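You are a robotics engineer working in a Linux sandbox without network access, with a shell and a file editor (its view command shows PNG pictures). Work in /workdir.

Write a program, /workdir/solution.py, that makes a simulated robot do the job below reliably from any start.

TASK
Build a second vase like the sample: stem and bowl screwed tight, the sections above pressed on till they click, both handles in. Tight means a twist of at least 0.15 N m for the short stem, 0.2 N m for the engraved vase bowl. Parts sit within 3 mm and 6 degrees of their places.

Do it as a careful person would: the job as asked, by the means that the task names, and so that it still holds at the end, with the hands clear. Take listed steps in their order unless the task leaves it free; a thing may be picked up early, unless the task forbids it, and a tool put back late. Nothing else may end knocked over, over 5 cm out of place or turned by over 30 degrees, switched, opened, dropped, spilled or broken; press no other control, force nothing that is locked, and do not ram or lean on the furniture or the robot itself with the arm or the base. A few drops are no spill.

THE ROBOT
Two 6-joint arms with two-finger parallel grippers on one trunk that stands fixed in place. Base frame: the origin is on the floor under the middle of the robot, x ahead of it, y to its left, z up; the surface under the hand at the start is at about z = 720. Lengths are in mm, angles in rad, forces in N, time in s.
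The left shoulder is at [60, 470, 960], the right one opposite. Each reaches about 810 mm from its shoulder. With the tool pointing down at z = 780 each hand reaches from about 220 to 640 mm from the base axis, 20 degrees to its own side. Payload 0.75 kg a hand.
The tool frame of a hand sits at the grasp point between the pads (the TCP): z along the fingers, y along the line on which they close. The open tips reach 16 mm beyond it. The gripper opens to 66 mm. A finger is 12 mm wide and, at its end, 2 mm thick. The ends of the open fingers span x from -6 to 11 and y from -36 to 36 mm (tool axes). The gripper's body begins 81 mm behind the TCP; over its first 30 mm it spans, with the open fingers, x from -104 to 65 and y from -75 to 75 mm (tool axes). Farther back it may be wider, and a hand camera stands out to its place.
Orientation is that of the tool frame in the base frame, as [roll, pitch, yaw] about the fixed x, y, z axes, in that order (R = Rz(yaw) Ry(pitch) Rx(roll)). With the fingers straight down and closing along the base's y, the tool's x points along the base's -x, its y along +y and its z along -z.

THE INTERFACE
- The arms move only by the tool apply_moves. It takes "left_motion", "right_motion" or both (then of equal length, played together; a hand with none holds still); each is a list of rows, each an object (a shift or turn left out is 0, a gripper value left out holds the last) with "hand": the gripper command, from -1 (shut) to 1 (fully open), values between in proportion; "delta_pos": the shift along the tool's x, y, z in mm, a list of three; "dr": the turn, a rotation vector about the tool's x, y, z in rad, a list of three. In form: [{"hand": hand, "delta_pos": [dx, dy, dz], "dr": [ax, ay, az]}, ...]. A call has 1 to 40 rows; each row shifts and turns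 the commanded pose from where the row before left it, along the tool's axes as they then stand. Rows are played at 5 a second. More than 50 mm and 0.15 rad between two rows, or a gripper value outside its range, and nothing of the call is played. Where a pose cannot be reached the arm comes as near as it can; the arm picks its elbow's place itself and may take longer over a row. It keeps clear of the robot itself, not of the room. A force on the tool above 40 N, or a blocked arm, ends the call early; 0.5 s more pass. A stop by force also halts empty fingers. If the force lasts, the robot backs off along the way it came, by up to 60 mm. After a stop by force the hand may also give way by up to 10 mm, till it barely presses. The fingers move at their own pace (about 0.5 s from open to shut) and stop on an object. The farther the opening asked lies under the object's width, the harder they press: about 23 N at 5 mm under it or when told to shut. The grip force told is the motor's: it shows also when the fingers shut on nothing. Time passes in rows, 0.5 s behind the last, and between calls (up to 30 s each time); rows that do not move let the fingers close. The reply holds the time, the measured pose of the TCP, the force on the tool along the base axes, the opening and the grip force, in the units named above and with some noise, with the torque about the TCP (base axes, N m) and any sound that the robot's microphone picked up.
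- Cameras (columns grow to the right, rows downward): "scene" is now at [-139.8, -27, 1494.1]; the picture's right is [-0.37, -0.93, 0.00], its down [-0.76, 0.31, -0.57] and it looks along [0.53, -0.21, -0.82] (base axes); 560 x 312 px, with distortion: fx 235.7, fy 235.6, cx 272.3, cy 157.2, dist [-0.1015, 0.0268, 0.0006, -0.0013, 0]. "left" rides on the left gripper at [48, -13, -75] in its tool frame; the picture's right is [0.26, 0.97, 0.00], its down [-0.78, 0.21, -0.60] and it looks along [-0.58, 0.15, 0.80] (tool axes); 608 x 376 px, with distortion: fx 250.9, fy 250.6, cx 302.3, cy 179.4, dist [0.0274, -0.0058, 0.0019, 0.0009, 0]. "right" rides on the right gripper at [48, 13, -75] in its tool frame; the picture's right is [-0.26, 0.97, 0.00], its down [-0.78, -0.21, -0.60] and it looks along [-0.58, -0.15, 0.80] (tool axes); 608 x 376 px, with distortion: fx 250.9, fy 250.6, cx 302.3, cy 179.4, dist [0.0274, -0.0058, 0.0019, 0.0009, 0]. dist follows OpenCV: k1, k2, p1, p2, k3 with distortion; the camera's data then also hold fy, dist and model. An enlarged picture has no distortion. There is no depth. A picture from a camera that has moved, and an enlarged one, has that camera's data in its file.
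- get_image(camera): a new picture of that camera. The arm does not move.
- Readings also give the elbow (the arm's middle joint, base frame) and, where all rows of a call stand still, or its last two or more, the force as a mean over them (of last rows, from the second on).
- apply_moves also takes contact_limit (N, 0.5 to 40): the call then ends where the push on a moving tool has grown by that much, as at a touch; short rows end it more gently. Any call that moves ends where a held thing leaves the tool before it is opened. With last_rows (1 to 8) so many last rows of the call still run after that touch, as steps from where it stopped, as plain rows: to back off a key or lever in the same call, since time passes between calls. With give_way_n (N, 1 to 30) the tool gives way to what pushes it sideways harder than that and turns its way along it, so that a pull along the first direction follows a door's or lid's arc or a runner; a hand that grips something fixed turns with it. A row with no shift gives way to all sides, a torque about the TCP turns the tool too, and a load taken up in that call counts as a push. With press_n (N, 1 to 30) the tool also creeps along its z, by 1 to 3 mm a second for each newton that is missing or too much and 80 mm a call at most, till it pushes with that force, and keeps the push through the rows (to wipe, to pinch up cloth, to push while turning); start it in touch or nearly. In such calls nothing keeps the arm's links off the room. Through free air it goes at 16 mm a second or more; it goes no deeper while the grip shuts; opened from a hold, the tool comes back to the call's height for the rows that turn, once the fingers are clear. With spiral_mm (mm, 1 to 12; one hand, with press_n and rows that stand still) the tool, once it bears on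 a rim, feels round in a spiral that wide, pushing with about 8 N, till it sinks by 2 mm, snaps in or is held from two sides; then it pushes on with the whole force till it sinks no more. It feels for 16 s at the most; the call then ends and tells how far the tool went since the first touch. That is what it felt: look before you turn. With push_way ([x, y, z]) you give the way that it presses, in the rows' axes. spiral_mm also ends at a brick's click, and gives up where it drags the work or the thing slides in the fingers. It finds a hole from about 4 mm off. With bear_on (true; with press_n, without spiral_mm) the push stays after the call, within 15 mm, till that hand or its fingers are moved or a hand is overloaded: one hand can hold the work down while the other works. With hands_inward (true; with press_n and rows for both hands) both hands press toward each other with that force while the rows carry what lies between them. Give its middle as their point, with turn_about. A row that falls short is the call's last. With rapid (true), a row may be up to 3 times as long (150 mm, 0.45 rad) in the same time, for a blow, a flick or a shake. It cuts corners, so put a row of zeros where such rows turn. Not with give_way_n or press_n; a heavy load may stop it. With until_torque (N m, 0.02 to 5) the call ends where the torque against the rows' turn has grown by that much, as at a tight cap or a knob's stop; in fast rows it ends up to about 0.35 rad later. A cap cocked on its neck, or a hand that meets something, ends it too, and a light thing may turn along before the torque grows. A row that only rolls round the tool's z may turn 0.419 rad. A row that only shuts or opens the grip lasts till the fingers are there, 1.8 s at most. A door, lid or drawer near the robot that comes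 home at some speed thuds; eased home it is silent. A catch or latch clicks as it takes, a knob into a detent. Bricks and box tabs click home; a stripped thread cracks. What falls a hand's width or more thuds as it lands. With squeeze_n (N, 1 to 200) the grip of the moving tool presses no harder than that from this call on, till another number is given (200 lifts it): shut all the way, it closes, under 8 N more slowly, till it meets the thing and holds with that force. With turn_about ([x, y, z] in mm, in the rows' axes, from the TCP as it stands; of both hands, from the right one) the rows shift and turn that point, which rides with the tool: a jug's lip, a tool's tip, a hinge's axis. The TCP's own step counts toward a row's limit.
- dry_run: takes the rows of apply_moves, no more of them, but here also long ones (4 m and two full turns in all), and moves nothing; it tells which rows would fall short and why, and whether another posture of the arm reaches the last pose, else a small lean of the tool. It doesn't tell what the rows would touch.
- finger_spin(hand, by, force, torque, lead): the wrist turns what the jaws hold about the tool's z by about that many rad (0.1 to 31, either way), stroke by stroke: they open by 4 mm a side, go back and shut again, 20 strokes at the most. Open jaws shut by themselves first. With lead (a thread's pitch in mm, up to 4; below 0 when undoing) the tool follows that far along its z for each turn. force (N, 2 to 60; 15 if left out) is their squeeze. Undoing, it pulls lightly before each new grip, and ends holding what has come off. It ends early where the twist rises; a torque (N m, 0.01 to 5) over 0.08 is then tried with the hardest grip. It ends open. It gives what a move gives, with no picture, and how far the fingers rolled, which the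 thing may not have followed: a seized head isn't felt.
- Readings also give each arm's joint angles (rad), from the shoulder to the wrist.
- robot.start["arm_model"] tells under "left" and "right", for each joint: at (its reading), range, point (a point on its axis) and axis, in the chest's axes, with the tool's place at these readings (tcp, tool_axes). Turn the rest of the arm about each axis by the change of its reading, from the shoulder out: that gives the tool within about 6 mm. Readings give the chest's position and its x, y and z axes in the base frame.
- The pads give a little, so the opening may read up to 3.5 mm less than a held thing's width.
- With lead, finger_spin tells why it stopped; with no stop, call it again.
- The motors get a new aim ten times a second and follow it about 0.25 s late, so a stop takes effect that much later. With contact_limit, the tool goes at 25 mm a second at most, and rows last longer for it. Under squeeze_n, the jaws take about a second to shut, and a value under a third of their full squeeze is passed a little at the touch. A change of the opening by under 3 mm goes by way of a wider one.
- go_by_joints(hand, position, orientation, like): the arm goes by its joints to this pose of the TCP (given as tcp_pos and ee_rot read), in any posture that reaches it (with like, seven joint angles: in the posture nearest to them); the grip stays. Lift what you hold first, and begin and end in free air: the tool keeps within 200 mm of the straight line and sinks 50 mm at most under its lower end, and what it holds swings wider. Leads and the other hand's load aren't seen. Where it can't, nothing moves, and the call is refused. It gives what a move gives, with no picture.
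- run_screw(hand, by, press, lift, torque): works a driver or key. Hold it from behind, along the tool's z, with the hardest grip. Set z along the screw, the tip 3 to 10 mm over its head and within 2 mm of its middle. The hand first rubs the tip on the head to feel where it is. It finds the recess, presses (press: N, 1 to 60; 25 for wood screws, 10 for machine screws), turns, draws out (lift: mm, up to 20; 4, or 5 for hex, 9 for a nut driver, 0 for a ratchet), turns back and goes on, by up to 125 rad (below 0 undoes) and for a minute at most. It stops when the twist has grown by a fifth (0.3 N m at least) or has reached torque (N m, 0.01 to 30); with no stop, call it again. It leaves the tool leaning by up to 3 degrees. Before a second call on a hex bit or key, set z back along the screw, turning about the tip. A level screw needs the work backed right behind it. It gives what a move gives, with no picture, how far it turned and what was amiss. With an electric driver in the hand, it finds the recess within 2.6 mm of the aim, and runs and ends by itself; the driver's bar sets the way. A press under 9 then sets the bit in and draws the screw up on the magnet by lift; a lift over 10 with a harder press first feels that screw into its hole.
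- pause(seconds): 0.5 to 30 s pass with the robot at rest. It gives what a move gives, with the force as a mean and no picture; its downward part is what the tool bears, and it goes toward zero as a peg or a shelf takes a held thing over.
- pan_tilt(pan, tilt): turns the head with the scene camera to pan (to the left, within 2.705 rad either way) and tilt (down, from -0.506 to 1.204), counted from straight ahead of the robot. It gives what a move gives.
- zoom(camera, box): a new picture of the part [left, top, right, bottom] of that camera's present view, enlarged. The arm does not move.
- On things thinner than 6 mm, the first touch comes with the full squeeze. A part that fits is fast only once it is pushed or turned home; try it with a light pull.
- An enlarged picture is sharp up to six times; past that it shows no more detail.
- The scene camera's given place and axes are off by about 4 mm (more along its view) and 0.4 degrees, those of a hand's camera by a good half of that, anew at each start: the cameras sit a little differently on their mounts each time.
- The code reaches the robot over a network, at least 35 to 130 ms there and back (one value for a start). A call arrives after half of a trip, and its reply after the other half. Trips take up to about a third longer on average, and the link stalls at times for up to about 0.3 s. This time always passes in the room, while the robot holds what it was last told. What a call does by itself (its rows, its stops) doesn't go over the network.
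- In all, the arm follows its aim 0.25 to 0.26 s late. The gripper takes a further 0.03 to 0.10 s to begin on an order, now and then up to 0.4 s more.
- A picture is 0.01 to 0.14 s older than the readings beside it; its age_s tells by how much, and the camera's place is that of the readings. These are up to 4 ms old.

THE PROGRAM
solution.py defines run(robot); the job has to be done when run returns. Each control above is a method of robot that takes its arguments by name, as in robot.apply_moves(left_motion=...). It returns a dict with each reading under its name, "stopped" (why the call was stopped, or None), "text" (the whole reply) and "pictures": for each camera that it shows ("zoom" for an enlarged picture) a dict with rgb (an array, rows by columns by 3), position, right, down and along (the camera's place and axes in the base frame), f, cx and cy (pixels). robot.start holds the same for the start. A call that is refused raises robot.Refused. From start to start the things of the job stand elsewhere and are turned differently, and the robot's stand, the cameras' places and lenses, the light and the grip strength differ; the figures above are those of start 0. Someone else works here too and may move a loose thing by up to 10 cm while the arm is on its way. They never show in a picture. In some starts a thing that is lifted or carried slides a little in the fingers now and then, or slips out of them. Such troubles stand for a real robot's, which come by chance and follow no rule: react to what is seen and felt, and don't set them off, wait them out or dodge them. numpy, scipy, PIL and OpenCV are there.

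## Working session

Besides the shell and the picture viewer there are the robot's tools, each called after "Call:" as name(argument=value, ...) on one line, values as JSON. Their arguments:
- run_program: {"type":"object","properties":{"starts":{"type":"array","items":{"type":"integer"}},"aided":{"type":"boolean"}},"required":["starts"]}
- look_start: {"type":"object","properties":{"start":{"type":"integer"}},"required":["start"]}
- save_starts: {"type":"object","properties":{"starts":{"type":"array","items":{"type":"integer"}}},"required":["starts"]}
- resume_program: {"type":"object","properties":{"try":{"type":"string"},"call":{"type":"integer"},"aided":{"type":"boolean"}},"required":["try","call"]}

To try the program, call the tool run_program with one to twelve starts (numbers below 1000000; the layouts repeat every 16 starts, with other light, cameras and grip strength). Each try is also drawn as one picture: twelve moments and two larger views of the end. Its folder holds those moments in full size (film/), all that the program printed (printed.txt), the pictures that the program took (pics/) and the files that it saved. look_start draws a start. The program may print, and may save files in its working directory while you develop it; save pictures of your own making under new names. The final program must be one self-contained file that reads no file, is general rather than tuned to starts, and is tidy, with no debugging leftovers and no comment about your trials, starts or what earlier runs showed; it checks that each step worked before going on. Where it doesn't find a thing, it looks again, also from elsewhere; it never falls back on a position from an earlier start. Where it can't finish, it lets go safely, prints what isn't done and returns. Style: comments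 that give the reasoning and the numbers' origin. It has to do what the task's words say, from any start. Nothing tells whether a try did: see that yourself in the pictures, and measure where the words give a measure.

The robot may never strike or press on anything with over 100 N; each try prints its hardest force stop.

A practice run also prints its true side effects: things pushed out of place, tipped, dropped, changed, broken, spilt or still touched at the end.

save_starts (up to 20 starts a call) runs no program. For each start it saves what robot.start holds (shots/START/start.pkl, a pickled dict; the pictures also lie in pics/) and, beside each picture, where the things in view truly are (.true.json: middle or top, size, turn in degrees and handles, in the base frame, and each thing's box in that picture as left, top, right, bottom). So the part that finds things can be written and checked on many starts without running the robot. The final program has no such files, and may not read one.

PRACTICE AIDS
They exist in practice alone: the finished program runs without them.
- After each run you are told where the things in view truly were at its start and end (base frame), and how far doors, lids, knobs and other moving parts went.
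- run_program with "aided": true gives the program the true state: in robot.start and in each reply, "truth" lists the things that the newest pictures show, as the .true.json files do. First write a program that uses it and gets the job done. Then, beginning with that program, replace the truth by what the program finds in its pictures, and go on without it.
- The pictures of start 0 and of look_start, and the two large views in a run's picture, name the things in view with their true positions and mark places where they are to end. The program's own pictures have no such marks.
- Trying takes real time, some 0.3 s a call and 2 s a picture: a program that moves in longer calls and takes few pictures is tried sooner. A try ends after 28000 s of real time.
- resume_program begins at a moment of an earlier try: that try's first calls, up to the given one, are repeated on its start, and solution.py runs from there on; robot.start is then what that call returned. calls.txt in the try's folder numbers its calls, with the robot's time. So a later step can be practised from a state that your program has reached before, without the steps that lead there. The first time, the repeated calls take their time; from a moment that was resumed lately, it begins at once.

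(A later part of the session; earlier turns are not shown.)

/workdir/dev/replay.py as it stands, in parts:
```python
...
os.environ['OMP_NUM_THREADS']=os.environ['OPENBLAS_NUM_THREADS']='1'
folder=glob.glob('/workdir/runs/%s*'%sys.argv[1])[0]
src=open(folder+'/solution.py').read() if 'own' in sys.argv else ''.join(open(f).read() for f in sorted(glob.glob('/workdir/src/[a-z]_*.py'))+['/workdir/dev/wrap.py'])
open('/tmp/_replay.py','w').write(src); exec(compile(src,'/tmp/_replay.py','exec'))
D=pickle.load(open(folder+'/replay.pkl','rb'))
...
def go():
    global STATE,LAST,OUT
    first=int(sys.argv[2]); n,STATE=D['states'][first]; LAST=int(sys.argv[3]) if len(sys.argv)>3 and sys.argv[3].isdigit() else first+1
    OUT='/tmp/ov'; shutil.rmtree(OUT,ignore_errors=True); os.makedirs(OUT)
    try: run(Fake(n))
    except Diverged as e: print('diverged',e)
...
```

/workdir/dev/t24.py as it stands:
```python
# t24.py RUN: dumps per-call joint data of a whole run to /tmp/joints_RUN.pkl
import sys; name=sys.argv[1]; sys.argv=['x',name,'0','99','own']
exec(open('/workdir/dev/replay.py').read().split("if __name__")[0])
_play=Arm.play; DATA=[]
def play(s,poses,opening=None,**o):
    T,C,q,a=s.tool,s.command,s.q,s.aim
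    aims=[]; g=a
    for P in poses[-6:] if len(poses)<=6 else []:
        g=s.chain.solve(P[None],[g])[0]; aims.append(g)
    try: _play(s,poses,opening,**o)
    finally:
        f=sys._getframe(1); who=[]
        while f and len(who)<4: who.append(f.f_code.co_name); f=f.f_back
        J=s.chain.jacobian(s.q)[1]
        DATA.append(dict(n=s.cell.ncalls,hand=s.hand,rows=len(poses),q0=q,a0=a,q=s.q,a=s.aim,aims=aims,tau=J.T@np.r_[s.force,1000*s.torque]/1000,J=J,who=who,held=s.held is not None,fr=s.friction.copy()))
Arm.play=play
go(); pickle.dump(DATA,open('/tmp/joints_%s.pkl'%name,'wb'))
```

View /workdir/runs/029_start2/film.png

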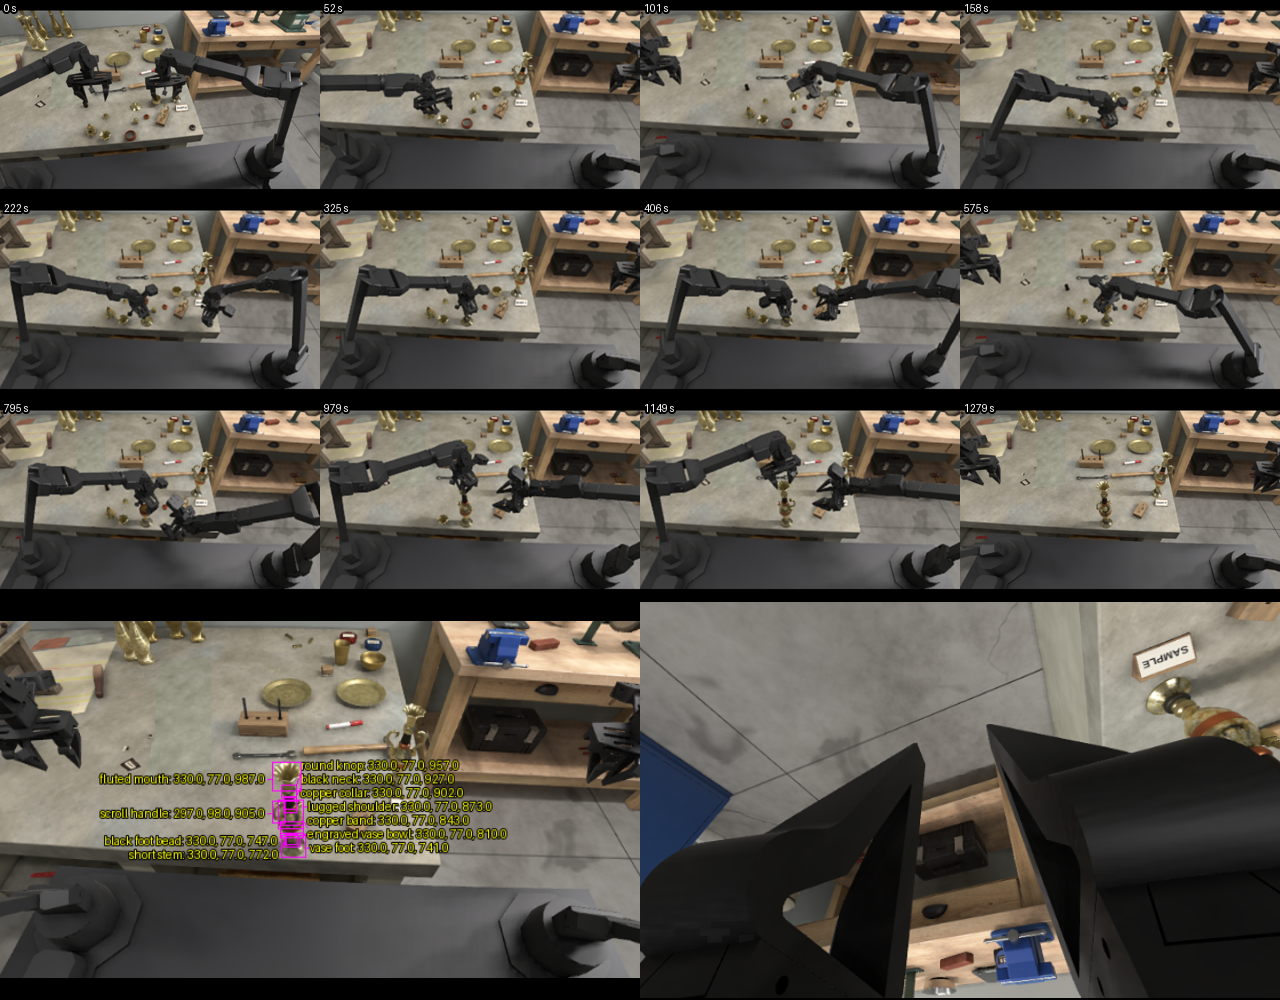

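```bash
cd /workdir; f(){ grep -v "confirm .* True" $1 | awk "$2" | cut -c1-210; }; echo == 4; f runs/029_start4/log.txt '($1>=40 && $1<=48) || $1>=520'; echo == 7; f runs/029_start7/log.txt '$1>=575 && $1<=940'
```

```text
== 4
  45  143       settle 4 calls [2.64 4.92 5.28] [-0.1 -0.6 -0. ]
  47  146       lower 16.9 [2.21 2.68 7.88] F [1.2 0.4 1. ]
  47  146  TROUBLE something is in the way of the right hand lower < lower < take < take < move < prepare
  47  146  RECOVER
 523  908       settle 3 calls [-0.51  0.31 -1.39] [-0.1 -0.   0.2]
 528  915       lower 39.2 [-2.28  0.63 -0.3 ] F [-0.3  0.2  0.2]
 529  917       close gap 23.8 of 22.9 hold [ 2.19  0.74 25.79]
 532  933    watch right True moved far 241 slope 0.15
 533  933       regard 0.84 [ 0.36 -0.1  -0.28] [-0.6 -0.1  0.1]
 536  934     observe first vase 575:0.75 top 240:0.86 fing 0.78 part 280:0.83 slid [-0.   0.  -0.2] vase [ 2.  -3.  -0.4] cam [-2.9  0.8 -2. ] rel [-2.72  3.13] z 204.8 tilt 1.5
 539  938       settle 3 calls [ 0.42  0.12 -0.74] [-0.2 -0.5  0.1]
 541  938     observe  vase 543:0.77 top 226:0.78 fing 0.78 part 266:0.82 slid [-0.2  0.1  0.5] vase [ 0.1  0.4 -1. ] cam [-4.5 -0.3 -2. ] rel [-0.27 -0.64] z 195.6 tilt 0.6
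 543  941       lower 9.1 [ 2.75 -2.72  4.56] F [1.8 0.2 7.1]
 543  941  TROUBLE something is in the way of the left hand lower < lower < insert < add < logged
 543  941  RECOVER
 558  988    watch right True moved far 239 slope 0.13
 559  988       regard 0.37 [0. 0. 0.] [0. 0. 0.]
 562  989     observe first vase 631:0.79 top 281:0.75 fing 0.68 part 273:0.40 slid [0. 0. 0.] vase [-1.5  1.   0.8] cam [-4.6 -0.7 -1.9]
 562  989  TROUBLE the pictures do not show the vase and its part where they should be observe < observe < insert < add < logged
 562  989  RECOVER
 577 1037    watch right True moved far 240 slope 0.12
 578 1037       regard 0.39 [0. 0. 0.] [0. 0. 0.]
 581 1038     observe first vase 614:0.80 top 264:0.74 fing 0.71 part 274:0.37 slid [0. 0. 0.] vase [-1.4  1.   1.1] cam [-4.6 -1.  -2. ]
 581 1038  TROUBLE the pictures do not show the vase and its part where they should be observe < observe < insert < add < logged
 581 1038  RECOVER
 596 1086    watch right True moved far 238 slope 0.12
 597 1086       regard 0.41 [0. 0. 0.] [0. 0. 0.]
 600 1087     observe first vase 609:0.81 top 260:0.75 fing 0.69 part 271:0.37 slid [0. 0. 0.] vase [-1.3  0.9  0.4] cam [-4.6 -0.6 -2.3]
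 600 1087  TROUBLE the pictures do not show the vase and its part where they should be observe < observe < insert < add < logged
 600 1087  RECOVER
 602 1098 # apply_moves heard: thud, thud | stopped in row 39 (left hand): the held thing left the tool; the commanded pose is now the measured one
 603 1099  RECOVER
 614 1117   take neck left lean -0.00 cost 0.4
 616 1124    confirm neck False match 0.00 moved  err 
 616 1124  TROUBLE the neck is not where it was take < take < fetch < add < logged
 617 1127 END real 1723 cpu 80
== 7
 579  980       settle 3 calls [-0.03 -0.16 -0.85] [ 0.  -0.1 -0.1]
 582  984       lower 16.9 [-0.82 -0.42 -0.91] F [0.  0.3 0.9]
 583  986       close gap 6.9 of 7.3 hold [35.59 -1.27 79.26]
 588 1012    watch left True moved far 240 slope 0.29
 589 1012       regard 0.78 [-1.3   0.41  2.23] [ 1.  -2.7  1. ]
 592 1015     observe first vase 649:0.76 top 0:0.00 fing 0.44 part 234:0.63 slid [-0.9  3.1  0.8] vase [-2.5 -0.8 -0.2] cam [-2.  -0.6  0.7] rel [3.14 1.84] z 170.1 tilt 5.0
 601 1027       settle 9 calls [-1.79 -0.58 -9.11] [-0.3  0.2 -0. ]
 603 1027     observe  vase 694:0.79 top 3:0.12 fing 0.54 part 219:0.47 slid [0. 0. 0.] vase [-0.  -0.  -0.1] cam [-1.9  0.4 -0.3]
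 603 1027  TROUBLE the pictures do not show the vase and its part where they should be observe < observe < insert < add_handle < logged
 603 1027  RECOVER
 613 1053    confirm block False match 0.00 moved  err 
 613 1053    seek found [] missing ['block']
 616 1067    seek found [] missing ['block']
 619 1079    seek found [] missing ['block']
 621 1084    seek found [] missing ['block']
 624 1095    seek found [] missing ['block']
 626 1099    seek found [] missing ['block']
 629 1114    seek found [] missing ['block']
 630 1123 # apply_moves heard: thud
 633 1133    seek found [('block', [758.0, 251.0])] missing []
 637 1158    watch left True moved far 239 slope 0.29
 638 1158       regard 0.78 [ 2.53 -3.66  1.87] [ 3.3 -0.6  2.5]
 641 1160     observe first vase 714:0.93 top 0:0.00 fing 0.64 part 233:0.64 slid [ 0.3  2.3 -4.1] vase [-0.7  1.5  1.7] cam [-1.2  1.9 -1.2] rel [-2.31 -2.58] z 170.3 tilt 0.9
 654 1175       settle 13 calls [-1.53  0.4  -3.73] [-0.4  0.3  0. ]
 656 1175     observe  vase 677:0.92 top 0:0.00 fing 0.58 part 243:0.65 slid [ 3.4 -0.6 -2.9] vase [ 0.1 -0.2 -0.2] cam [-1.1  2.  -1.8] rel [ 0.21 -4.44] z 163.4 tilt 5.2
 678 1198       settle 22 calls [0.86 0.12 1.16] [-0.1 -0.1 -0.2]
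 680 1198     observe  vase 669:0.91 top 0:0.00 fing 0.50 part 255:0.68 slid [ 1.3 -0.1 -2.1] vase [-0.3 -0.5 -0.5] cam [-0.6  2.5 -1.8] rel [-1.34 -1.51] z 158.7 tilt 2.4
 696 1216       settle 16 calls [-1.18 -0.87 -0.88] [-0.1  0.1  0.1]
 698 1216     observe  vase 623:0.91 top 0:0.00 fing 0.58 part 260:0.65 slid [ 3.1  0.6 -0.5] vase [ 0.3 -0.7  0.1] cam [-0.4  1.9 -1.8] rel [-0.9  -0.86] z 157.8 tilt 3.9
 701 1220       settle 3 calls [-0.11  0.31 -0.76] [ 0.4 -0.2  0.1]
 703 1220     observe  vase 607:0.93 top 0:0.00 fing 0.54 part 252:0.75 slid [ 1.9  0.3 -2.2] vase [-0.8 -0.  -0. ] cam [-0.9  1.6 -1.8] rel [-0.56 -2.78] z 159.6 tilt 3.1
 716 1234       settle 13 calls [-0.14 -0.17 -1.19] [-0.2  0.3 -0.2]
 718 1234     observe  vase 585:0.93 top 0:0.00 fing 0.61 part 250:0.92 slid [ 2.   0.4 -2.8] vase [ 0.4 -0.3  0.1] cam [-0.7  1.4 -1.7] rel [-2.11 -2.36] z 160.2 tilt 3.1
 718 1234  TROUBLE the part does not come to rest over its place insert < add_handle < logged
 718 1234  RECOVER
 729 1260    confirm block False match 0.04 moved  err 
 729 1260    seek found [] missing ['block']
 732 1274    seek found [] missing ['block']
 734 1283    seek found [] missing ['block']
 736 1289    seek found [] missing ['block']
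 738 1297    seek found [] missing ['block']
 741 1308    seek found [] missing ['block']
 744 1319    seek found [] missing ['block']
 746 1326    seek found [] missing ['block']
 750 1344    seek found [] missing ['block']
 755 1365    seek found [] missing ['block']
 758 1378    seek found [] missing ['block']
 761 1391    seek found [] missing ['block']
 763 1398    seek found [] missing ['block']
 767 1418    seek found [] missing ['block']
 772 1441    seek found [] missing ['block']
 777 1463    seek found [] missing ['block']
 777 1463    truth of missing block {'name': 'handle block', 'centre': [223.0, -513.0, 995.0], 'size': [100.0, 50.0, 24.0], 'yaw': -113.0, 'tilt': 46, 'foot_top_z': [954.0, 1036.0]}
 777 1463  RECOVER
 785 1475    seek found [] missing ['block']
 788 1492    seek found [] missing ['block']
 791 1506    seek found [] missing ['block']
 794 1524    seek found [('block', [643.0, -55.0])] missing []
 797 1542    watch left True moved far 239 slope 0.29
 798 1542       regard 0.80 [ 0.48  0.57 12.11] [ 0.9 -3.9  2.4]
 801 1544     observe first vase 584:0.78 top 8:0.24 fing 0.37 part 198:0.75 slid [-4.3 -0.6  7.3] vase [-4.  -1.3 -5.2] cam [-3.6  0.4 -8.1] rel [6.48 7.67] z 169.1 tilt 7.2
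 818 1563       settle 17 calls [0.2  0.21 1.49] [ 0.   0.1 -0.1]
 820 1563     observe  vase 686:0.82 top 0:0.00 fing 0.48 part 197:0.83 slid [-3.7  0.9  0.1] vase [2.7 0.9 2.2] cam [-0.2  1.6 -6.4] rel [-2.23  2.25] z 156.4 tilt 1.5
 840 1584       settle 20 calls [-0.06  0.64  2.11] [-0.3  0.  -0.1]
 842 1584     observe  vase 687:0.92 top 0:0.00 fing 0.45 part 230:0.91 slid [-2.5 -1.5 -3.1] vase [-0.2  1.1  4.1] cam [-0.5  2.6 -2.3] rel [ 1.57 -2.  ] z 156.0 tilt 1.8
 850 1593       settle 8 calls [ 0.32  0.04 -1.63] [ 0.   0.  -0.2]
 852 1593     observe  vase 678:0.92 top 0:0.00 fing 0.48 part 245:0.89 slid [ 0.3  0.  -0.5] vase [ 0.1 -0.8  0.1] cam [-0.6  2.1 -2.2] rel [-0.66  0.45] z 160.0 tilt 0.3
 865 1605       settle 13 calls [-0.09  0.14 -0.75] [ 0.  -0.1 -0.1]
 867 1605     observe  vase 657:0.93 top 0:0.00 fing 0.53 part 246:0.90 slid [ 0.  -0.   0.1] vase [-0.3  0.5  0.1] cam [-1.   2.2 -2. ] rel [ 0.42 -0.59] z 158.7 tilt 0.0
 881 1619       settle 14 calls [-0.26 -0.01 -1.72] [-0.  0. -0.]
 883 1619     observe  vase 664:0.92 top 0:0.00 fing 0.48 part 244:0.92 slid [ 0.   0.1 -0.1] vase [-0.  -0.1 -0.2] cam [-1.   2.  -2.2] rel [0.2  0.11] z 160.2 tilt 0.1
 887 1625       lower 15.9 [-0.03  0.19  0.36] F [1.  0.5 2.8]
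 889 1625     observe  vase 755:0.91 top 0:0.00 fing 0.43 part 161:0.93 slid [0.8 0.1 0.1] vase [ 0.1 -0.1  0.5] cam [-0.8  1.6 -1.9] rel [-0.25  0.19] z 143.6 tilt 0.5
 892 1632 STEP 14 put in the second handle real 2679
 897 1661    watch right True moved far 240 slope 0.15
 900 1662     observe first vase 698:0.79 top 38:0.87 fing 0.47 vase [ 0.8 -0.6  1.4] cam [1.3 2.7 1.2] rel [ 0.16 -0.06] z 243.5 tilt 1.2
 903 1666       settle 3 calls [-0.09  0.18  0.64] [-0.1  0.   0.3]
 906 1669       lower 6.4 [-1.19  0.07 -0.73] F [ 2.4 -3.4  1.2]
 907 1671       close gap 53.7 of 52.1 hold [  2.53   1.31 296.18]
 908 1676       orbit 3.1 [-5.79 -3.55  0.08] F [ 0.3 -1.7  0.2] tz 0.19 gap 53.7
 912 1682  TROUBLE the hand gets at no handle fetch_handle < add_handle < logged
 912 1682  RECOVER
 922 1701    confirm block False match 0.03 moved  err 
 922 1701    seek found [] missing ['block']
 924 1715    seek found [] missing ['block']
 927 1726    seek found [] missing ['block']
 929 1730    seek found [] missing ['block']
 932 1746    seek found [] missing ['block']
 935 1761    seek found [('block', [719.0, 367.0])] missing []
 935 1761  TROUBLE the hand gets at no handle fetch_handle < add_handle < logged
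 935 1761  RECOVER
```

```bash
cd /workdir; sed -i "s#OUT='/tmp/ov';#OUT=os.environ.get('OV','/tmp/ov');#; s#/tmp/_replay.py#/tmp/_replay%s.py' % os.environ.get('OV','')[-1:] + '#g" dev/replay.py; grep -n "_replay\|OV" dev/replay.py; cat > /tmp/all24.sh <<'E'
cd /workdir; export OMP_NUM_THREADS=1 OPENBLAS_NUM_THREADS=1
for k in "$@"; do OV=/tmp/ovs/$k python3 dev/t24.py 029_start$k/ | tail -1; done
E
sed -i "s#'/tmp/joints_%s.pkl'%name#'/tmp/joints_%s.pkl'%name.strip('/')#" dev/t24.py; sed -i "s#runs/%s\*'%sys.argv\[1\])\[0\]#runs/%s'%(sys.argv[1].rstrip('/') if 'start' in sys.argv[1] else sys.argv[1]+'*'))[0]#" dev/replay.py; head -8 dev/replay.py; mkdir -p /tmp/ovs; nohup bash /tmp/all24.sh 4 8 10 14 2 7 > /tmp/a24a.txt 2>&1 &
nohup bash /tmp/all24.sh 6 11 9 13 3 1 > /tmp/a24b.txt 2>&1 &
sleep 1; f(){ grep -v "confirm .* True" $1 | awk "$2" | cut -c1-230; }; echo == 14; f runs/029_start14/log.txt '($1>=13 && $1<=13) || ($1>=40 && $1<=200)'; echo == 6;  f runs/029_start6/log.txt '($1>=160 && $1<=255)'; echo == 11; f runs/029_start11/log.txt '($1>=455 && $1<=490)'
```

```text
6:open('/tmp/_replay%s.py' % os.environ.get('OV','')[-1:] + '','w').write(src); exec(compile(src,'/tmp/_replay%s.py' % os.environ.get('OV','')[-1:] + '','exec'))
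26:    OUT=os.environ.get('OV','/tmp/ov'); shutil.rmtree(OUT,ignore_errors=True); os.makedirs(OUT)
# replay.py RUN FIRST [LAST] [own]: replays steps offline against the recorded replies; overlays go to /tmp/ov
import sys,glob,pickle,os,shutil
os.environ['OMP_NUM_THREADS']=os.environ['OPENBLAS_NUM_THREADS']='1'
folder=glob.glob('/workdir/runs/%s'%(sys.argv[1].rstrip('/') if 'start' in sys.argv[1] else sys.argv[1]+'*'))[0]
src=open(folder+'/solution.py').read() if 'own' in sys.argv else ''.join(open(f).read() for f in sorted(glob.glob('/workdir/src/[a-z]_*.py'))+['/workdir/dev/wrap.py'])
open('/tmp/_replay%s.py' % os.environ.get('OV','')[-1:] + '','w').write(src); exec(compile(src,'/tmp/_replay%s.py' % os.environ.get('OV','')[-1:] + '','exec'))
D=pickle.load(open(folder+'/replay.pkl','rb'))
if 'replies' not in D:
== 14
  13   17    seek found [('bowl', [413.0, 14.0]), ('knop', [431.0, -174.0]), ('sign', [357.0, -290.0]), ('band', [300.0, 209.0]), ('sample', [439.0, -271.0]), ('neck', [337.0, -12.0]), ('block', [321.0, -137.0]), ('mouth', [382.0,
  41  129    learn left 6 offs [-0.1  0.3  0.2 -0.9  0.9 -0.5] base [-12.1 -10.    2. ] res [1.6 0.5 1.3 0.7 0.4 0.9]
  41  129    learn right 6 offs [ 0.1 -0.4  0.3  1.9 -3.5 -2. ] base [-21.9 -11.2  -1. ] res [0.3 1.6 0.7 1.1 1.7 1.3]
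  41  129    seek found [] missing ['foot', 'bead']
  43  144    seek found [] missing ['foot', 'bead']
  45  148    seek found [] missing ['foot', 'bead']
  47  154    seek found [] missing ['foot', 'bead']
  49  159    seek found [] missing ['foot', 'bead']
  51  166    seek found [('foot', [216.0, 342.0])] missing ['bead']
  53  173    seek found [] missing ['bead']
  57  192    seek found [] missing ['bead']
  60  204    seek found [] missing ['bead']
  64  219    seek found [] missing ['bead']
  69  239    seek found [('bead', [215.0, 201.0])] missing []
  69  239    errors sample [-14.3  -7.8] block [-14.9  -6.7] sign [-16.2  -7. ] neck [-15.1  -6. ] stem [-14.8  -5.9] band [-14.5  -4.8] collar [-14.2  -5.6] knop [-15.7  -6.6] bowl [-15.1  -5.7] mouth [-14.3  -5.6] shoulder [-14.
  69  239 STEP 1 prepare the site real 321
  69  239    site [293.    98.29 720.  ] from [216.04 342.14 718.78]
  69  239   take foot left lean 0.30 cost 1.2
  74  254       settle 3 calls [-0.37 -0.03 -0.52] [-0.   0.5 -0.3]
  77  259       lower 22.6 [-2.42  0.51 -0.39] F [-1.2  1.7  1.6]
  78  260       close gap 7.1 of 7.0 hold [14.86  0.47 39.43]
  84  283       regard 0.83 [-0.16  0.04 -0.4 ] [-0.1 -0.2 -0.2]
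  88  289       touch [ 0.84 -1.6  -3.14] F [-3.6  5.8  8.3]
  91  294   put foot [296.9   95.32 720.  ]
  91  294   take shoulder left lean -0.40 cost 2.3
  96  306       settle 3 calls [-0.03  0.18 -1.47] [ 0.2  0.  -0.1]
 102  315       lower 53.2 [-1.74  0.31  0.39] F [-1.5  3.8  2.4]
 103  316       close gap 57.8 of 57.4 hold [-0.6  -0.45 18.94]
 107  328       regard 0.89 [ 0.73  0.83 -0.42] [-0.2  0.2  0.1]
 111  334       touch [-0.24 -0.62 -3.87] F [-3.6  2.7  8.6]
 114  339   put shoulder [343.6  295.19 720.  ]
 114  339 STEP 2 put on the bead real 443
 114  339   take bead left lean 0.60 cost 3.6
 116  348    confirm bead False match 0.00 moved  err 
 116  348  TROUBLE the bead is not where it was take < take < move < set_aside < fetch < add
 116  348  RECOVER
 125  361    seek found [] missing ['bead']
 128  375    seek found [] missing ['bead']
 130  378    seek found [] missing ['bead']
 133  390    seek found [] missing ['bead']
 135  395    seek found [] missing ['bead']
 137  398    seek found [] missing ['bead']
 139  403    seek found [] missing ['bead']
 142  418    seek found [] missing ['bead']
 145  433    seek found [('bead', [218.0, 199.0])] missing []
 145  433   take bead left lean 0.60 cost 3.8
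 147  442    confirm bead False match 0.00 moved  err 
 147  442  TROUBLE the bead is not where it was take < take < move < set_aside < fetch < add
 147  442  RECOVER
 157  462    seek found [] missing ['bead']
 159  473    seek found [] missing ['bead']
 162  490    seek found [] missing ['bead']
 165  504    seek found [] missing ['bead']
 167  510    seek found [] missing ['bead']
 170  526    seek found [] missing ['bead']
 173  541    seek found [] missing ['bead']
 175  547    seek found [] missing ['bead']
 178  562    seek found [] missing ['bead']
 181  576    seek found [] missing ['bead']
 184  590    seek found [] missing ['bead']
 186  599    seek found [] missing ['bead']
 189  609    seek found [] missing ['bead']
 192  625    seek found [] missing ['bead']
 195  638    seek found [] missing ['bead']
 198  648    seek found [] missing ['bead']
 198  648    truth of missing bead {'name': 'black foot bead', 'centre': [228.0, 208.0, 725.0], 'size': [37.0, 37.0, 10.0], 'yaw': -105.0, 'tilt': 0, 'foot_top_z': [720.0, 730.0]}
 198  648  RECOVER
== 6
 164  336       settle 3 calls [-0.37  0.53 -2.28] [0.2 0.1 0.2]
 168  341       lower 36.7 [-1.85  2.8   0.33] F [-1.5  4.3  1.5]
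 169  343       close gap 27.1 of 26.7 hold [ 0.92  0.21 26.84]
 171  348 # apply_moves stopped in row 11 (left hand): the held thing left the tool; the commanded pose is now the measured one
 172  349  TROUBLE the left arm stopped: stopped in row 11 (left hand): the held thing left the tool; the commanded pose is now the measured one play < send < follow < travel < go < come_over
 172  349  RECOVER
 182  362    confirm stem False match 0.00 moved  err 
 182  362    seek found [] missing ['stem']
 185  374    seek found [] missing ['stem']
 187  377    seek found [] missing ['stem']
 189  381    seek found [] missing ['stem']
 193  398    seek found [] missing ['stem']
 196  412    seek found [] missing ['stem']
 198  419    seek found [] missing ['stem']
 202  438    seek found [] missing ['stem']
 205  452    seek found [] missing ['stem']
 207  455    seek found [] missing ['stem']
 209  458    seek found [] missing ['stem']
 212  471    seek found [] missing ['stem']
 214  480    seek found [] missing ['stem']
 216  489    seek found [] missing ['stem']
 219  501    seek found [] missing ['stem']
 221  508    seek found [] missing ['stem']
 223  517    seek found [] missing ['stem']
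 223  517    truth of missing stem {'name': 'short stem', 'centre': [370.0, 60.0, 733.0], 'size': [28.0, 28.0, 40.0], 'yaw': 167.0, 'tilt': 98, 'foot_top_z': [711.0, 756.0]}
 223  517  RECOVER
 231  523    seek found [] missing ['stem']
 233  534    seek found [] missing ['stem']
 235  540    seek found [] missing ['stem']
 237  546    seek found [] missing ['stem']
 239  555    seek found [] missing ['stem']
 243  574    seek found [] missing ['stem']
 246  590    seek found [] missing ['stem']
 248  597    seek found [('stem', [364.0, 55.0])] missing []
 248  597   take stem left lean -0.00 cost 0.2
 250  606    confirm stem False match 0.08 moved  err 
 250  606  TROUBLE the stem is not where it was take < take < fetch < add < logged
 250  606  RECOVER
== 11
 456  860     observe  vase 267:0.89 top 218:0.91 fing 0.41 part 679:0.83 slid [-0.1  0.  -0.1] vase [-0.3  0.4 -0.1] cam [-1.9  1.1  3.1] rel [-0.13 -0.35] z 128.3 tilt 0.1
 459  866 STEP 9 put on the collar real 1272
 459  866   take collar left lean -0.00 cost 0.1
 464  877       settle 3 calls [ 0.57 -0.75 -0.35] [-0.   0.1  0.3]
 467  881       lower 22.4 [-1.62 -0.13 -1.09] F [-1.   1.1  0.7]
 468  883       close gap 30.5 of 30.7 hold [ 0.21 -0.71 18.13]
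 470  891 # apply_moves heard: thud | stopped in row 26 (left hand): the held thing left the tool; the commanded pose is now the measured one
 471  892 # go_by_joints heard: thud
 471  892  TROUBLE the left arm stopped: stopped in row 26 (left hand): the held thing left the tool; the commanded pose is now the measured one play < send < follow < travel < go < come_over
 471  892  RECOVER
 472  894 # apply_moves heard: thud
 481  912    confirm collar False match 0.00 moved  err 
 481  912    seek found [] missing ['collar']
 484  924    seek found [] missing ['collar']
 486  926    seek found [] missing ['collar']
 488  933    seek found [] missing ['collar']
```

```bash
cd /workdir; ls runs/029_start14/pics | grep -v json | sed -n '1,200p' | tr '\n' ' ' | cut -c1-900; cat dev/mont.py
```

```text
000_left.png 000_right.png 000_scene.png 004_scene.png 009_zoom.png 010_zoom.png 011_zoom.png 012_zoom.png 013_zoom.png 014_zoom.png 017_left.png 020_left.png 023_left.png 026_left.png 029_left.png 032_left.png 038_right.png 041_right.png 044_right.png 047_right.png 050_right.png 052_right.png 058_right.png 060_right.png 063_right.png 065_right.png 068_right.png 070_right.png 076_left.png 080_right.png 085_left.png 091_right.png 094_zoom.png 108_zoom.png 119_zoom.png 134_zoom.png 144_zoom.png 149_zoom.png 150_zoom.png 151_zoom.png 152_zoom.png 153_zoom.png 154_zoom.png 157_right.png 159_right.png 163_right.png 165_right.png 167_right.png 169_right.png 173_left.png 177_right.png 179_zoom.png 185_zoom.png 186_zoom.png 187_zoom.png 188_zoom.png 189_zoom.png 190_zoom.png 192_right.png 196_left.png 199_right.png 201_right.png 205_left.png 208_right.png 211_right.png 214_left.png 217_right.png
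import sys, cv2, numpy as np, os
def mont(files, out, cols=4, crop=None, scale=1.0, label=True):
    ims=[]
    for f in files:
        im=cv2.imread(f) if isinstance(f,str) else f
        if crop: im=im[crop[1]:crop[3],crop[0]:crop[2]]
        if scale!=1: im=cv2.resize(im,None,fx=scale,fy=scale,interpolation=cv2.INTER_AREA if scale<1 else cv2.INTER_CUBIC)
        im=im.copy()
        if label and isinstance(f,str): cv2.putText(im,os.path.basename(f)[:-4],(3,12),cv2.FONT_HERSHEY_SIMPLEX,0.4,(0,255,255),1)
        ims.append(im)
    h=max(i.shape[0] for i in ims); w=max(i.shape[1] for i in ims)
    rows=(len(ims)+cols-1)//cols
    M=np.zeros((rows*h,cols*w,3),np.uint8)
    for k,i in enumerate(ims): M[k//cols*h:k//cols*h+i.shape[0],k%cols*w:k%cols*w+i.shape[1]]=i
    cv2.imwrite(out,M)
if __name__=='__main__':
    import argparse
    a=argparse.ArgumentParser(); a.add_argument('files',nargs='+'); a.add_argument('-o',default='/workdir/pics/m.png'); a.add_argument('-c',type=int,default=4); a.add_argument('--crop',type=int,nargs=4); a.add_argument('-s',type=float,default=1)
    a=a.parse_args(); mont(a.files,a.o,a.c,a.crop,a.s)
```

```bash
cd /workdir; p=runs/029_start14/pics; python3 dev/mont.py $p/004_scene.png $p/076_left.png $p/091_right.png $p/144_zoom.png -c 2
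```

```text
(no output)
```

View /workdir/pics/m.png

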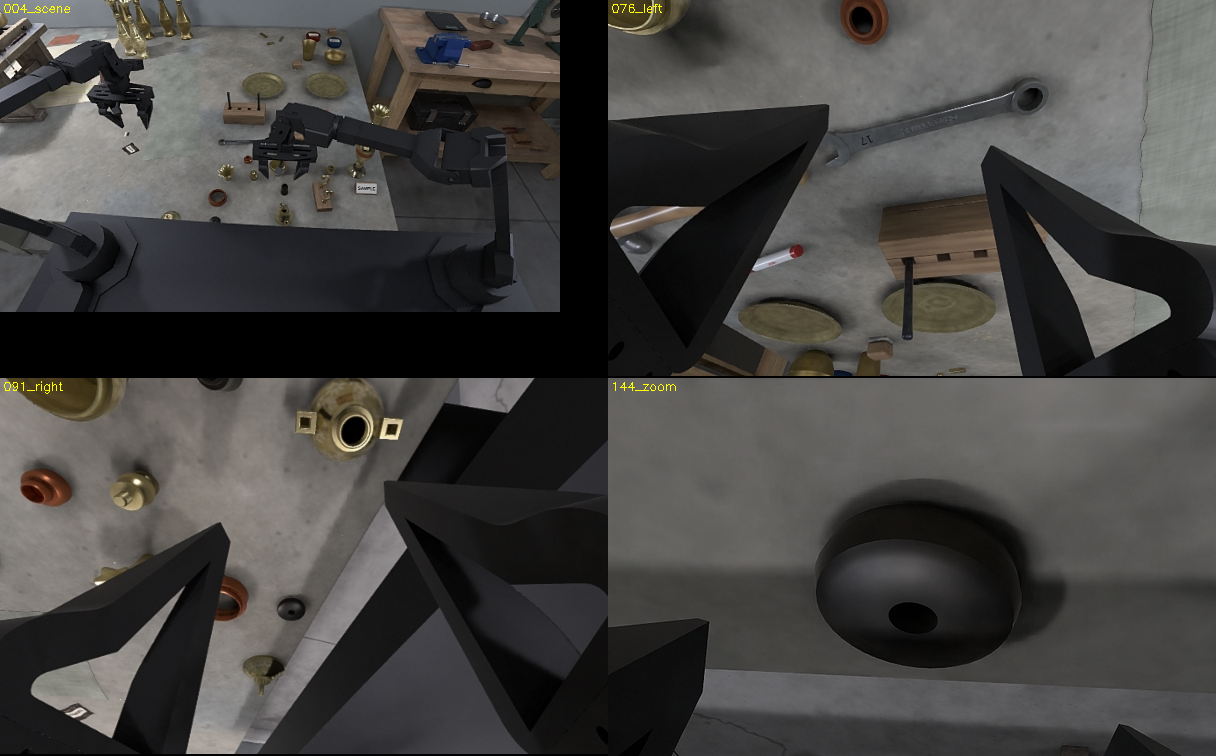

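```bash
cd /workdir; ls; ls runs | tail -30; wc -l src/*.py; cat /tmp/a24a.txt /tmp/a24b.txt; ps aux | grep -c t24
```

```text
__pycache__
dev
pics
runs
shots
solution.py
src
start0
025_start16
025_start17
025_start18
025_start19
025_start20
025_start21
025_start22
025_start23
026_start24
026_start25
026_start26
026_start28
026_start29
026_start30
026_start31
027_start12
028_start0
028_start5
029_start1
029_start10
029_start11
029_start13
029_start14
029_start2
029_start3
029_start4
029_start6
029_start7
029_start8
029_start9
    90 src/a_geom.py
   201 src/b_shapes.py
    81 src/c_parts.py
   365 src/d_vision.py
   458 src/e_arm.py
   257 src/f_cell.py
   181 src/g_plan.py
   389 src/h_job.py
  2022 total
3
```

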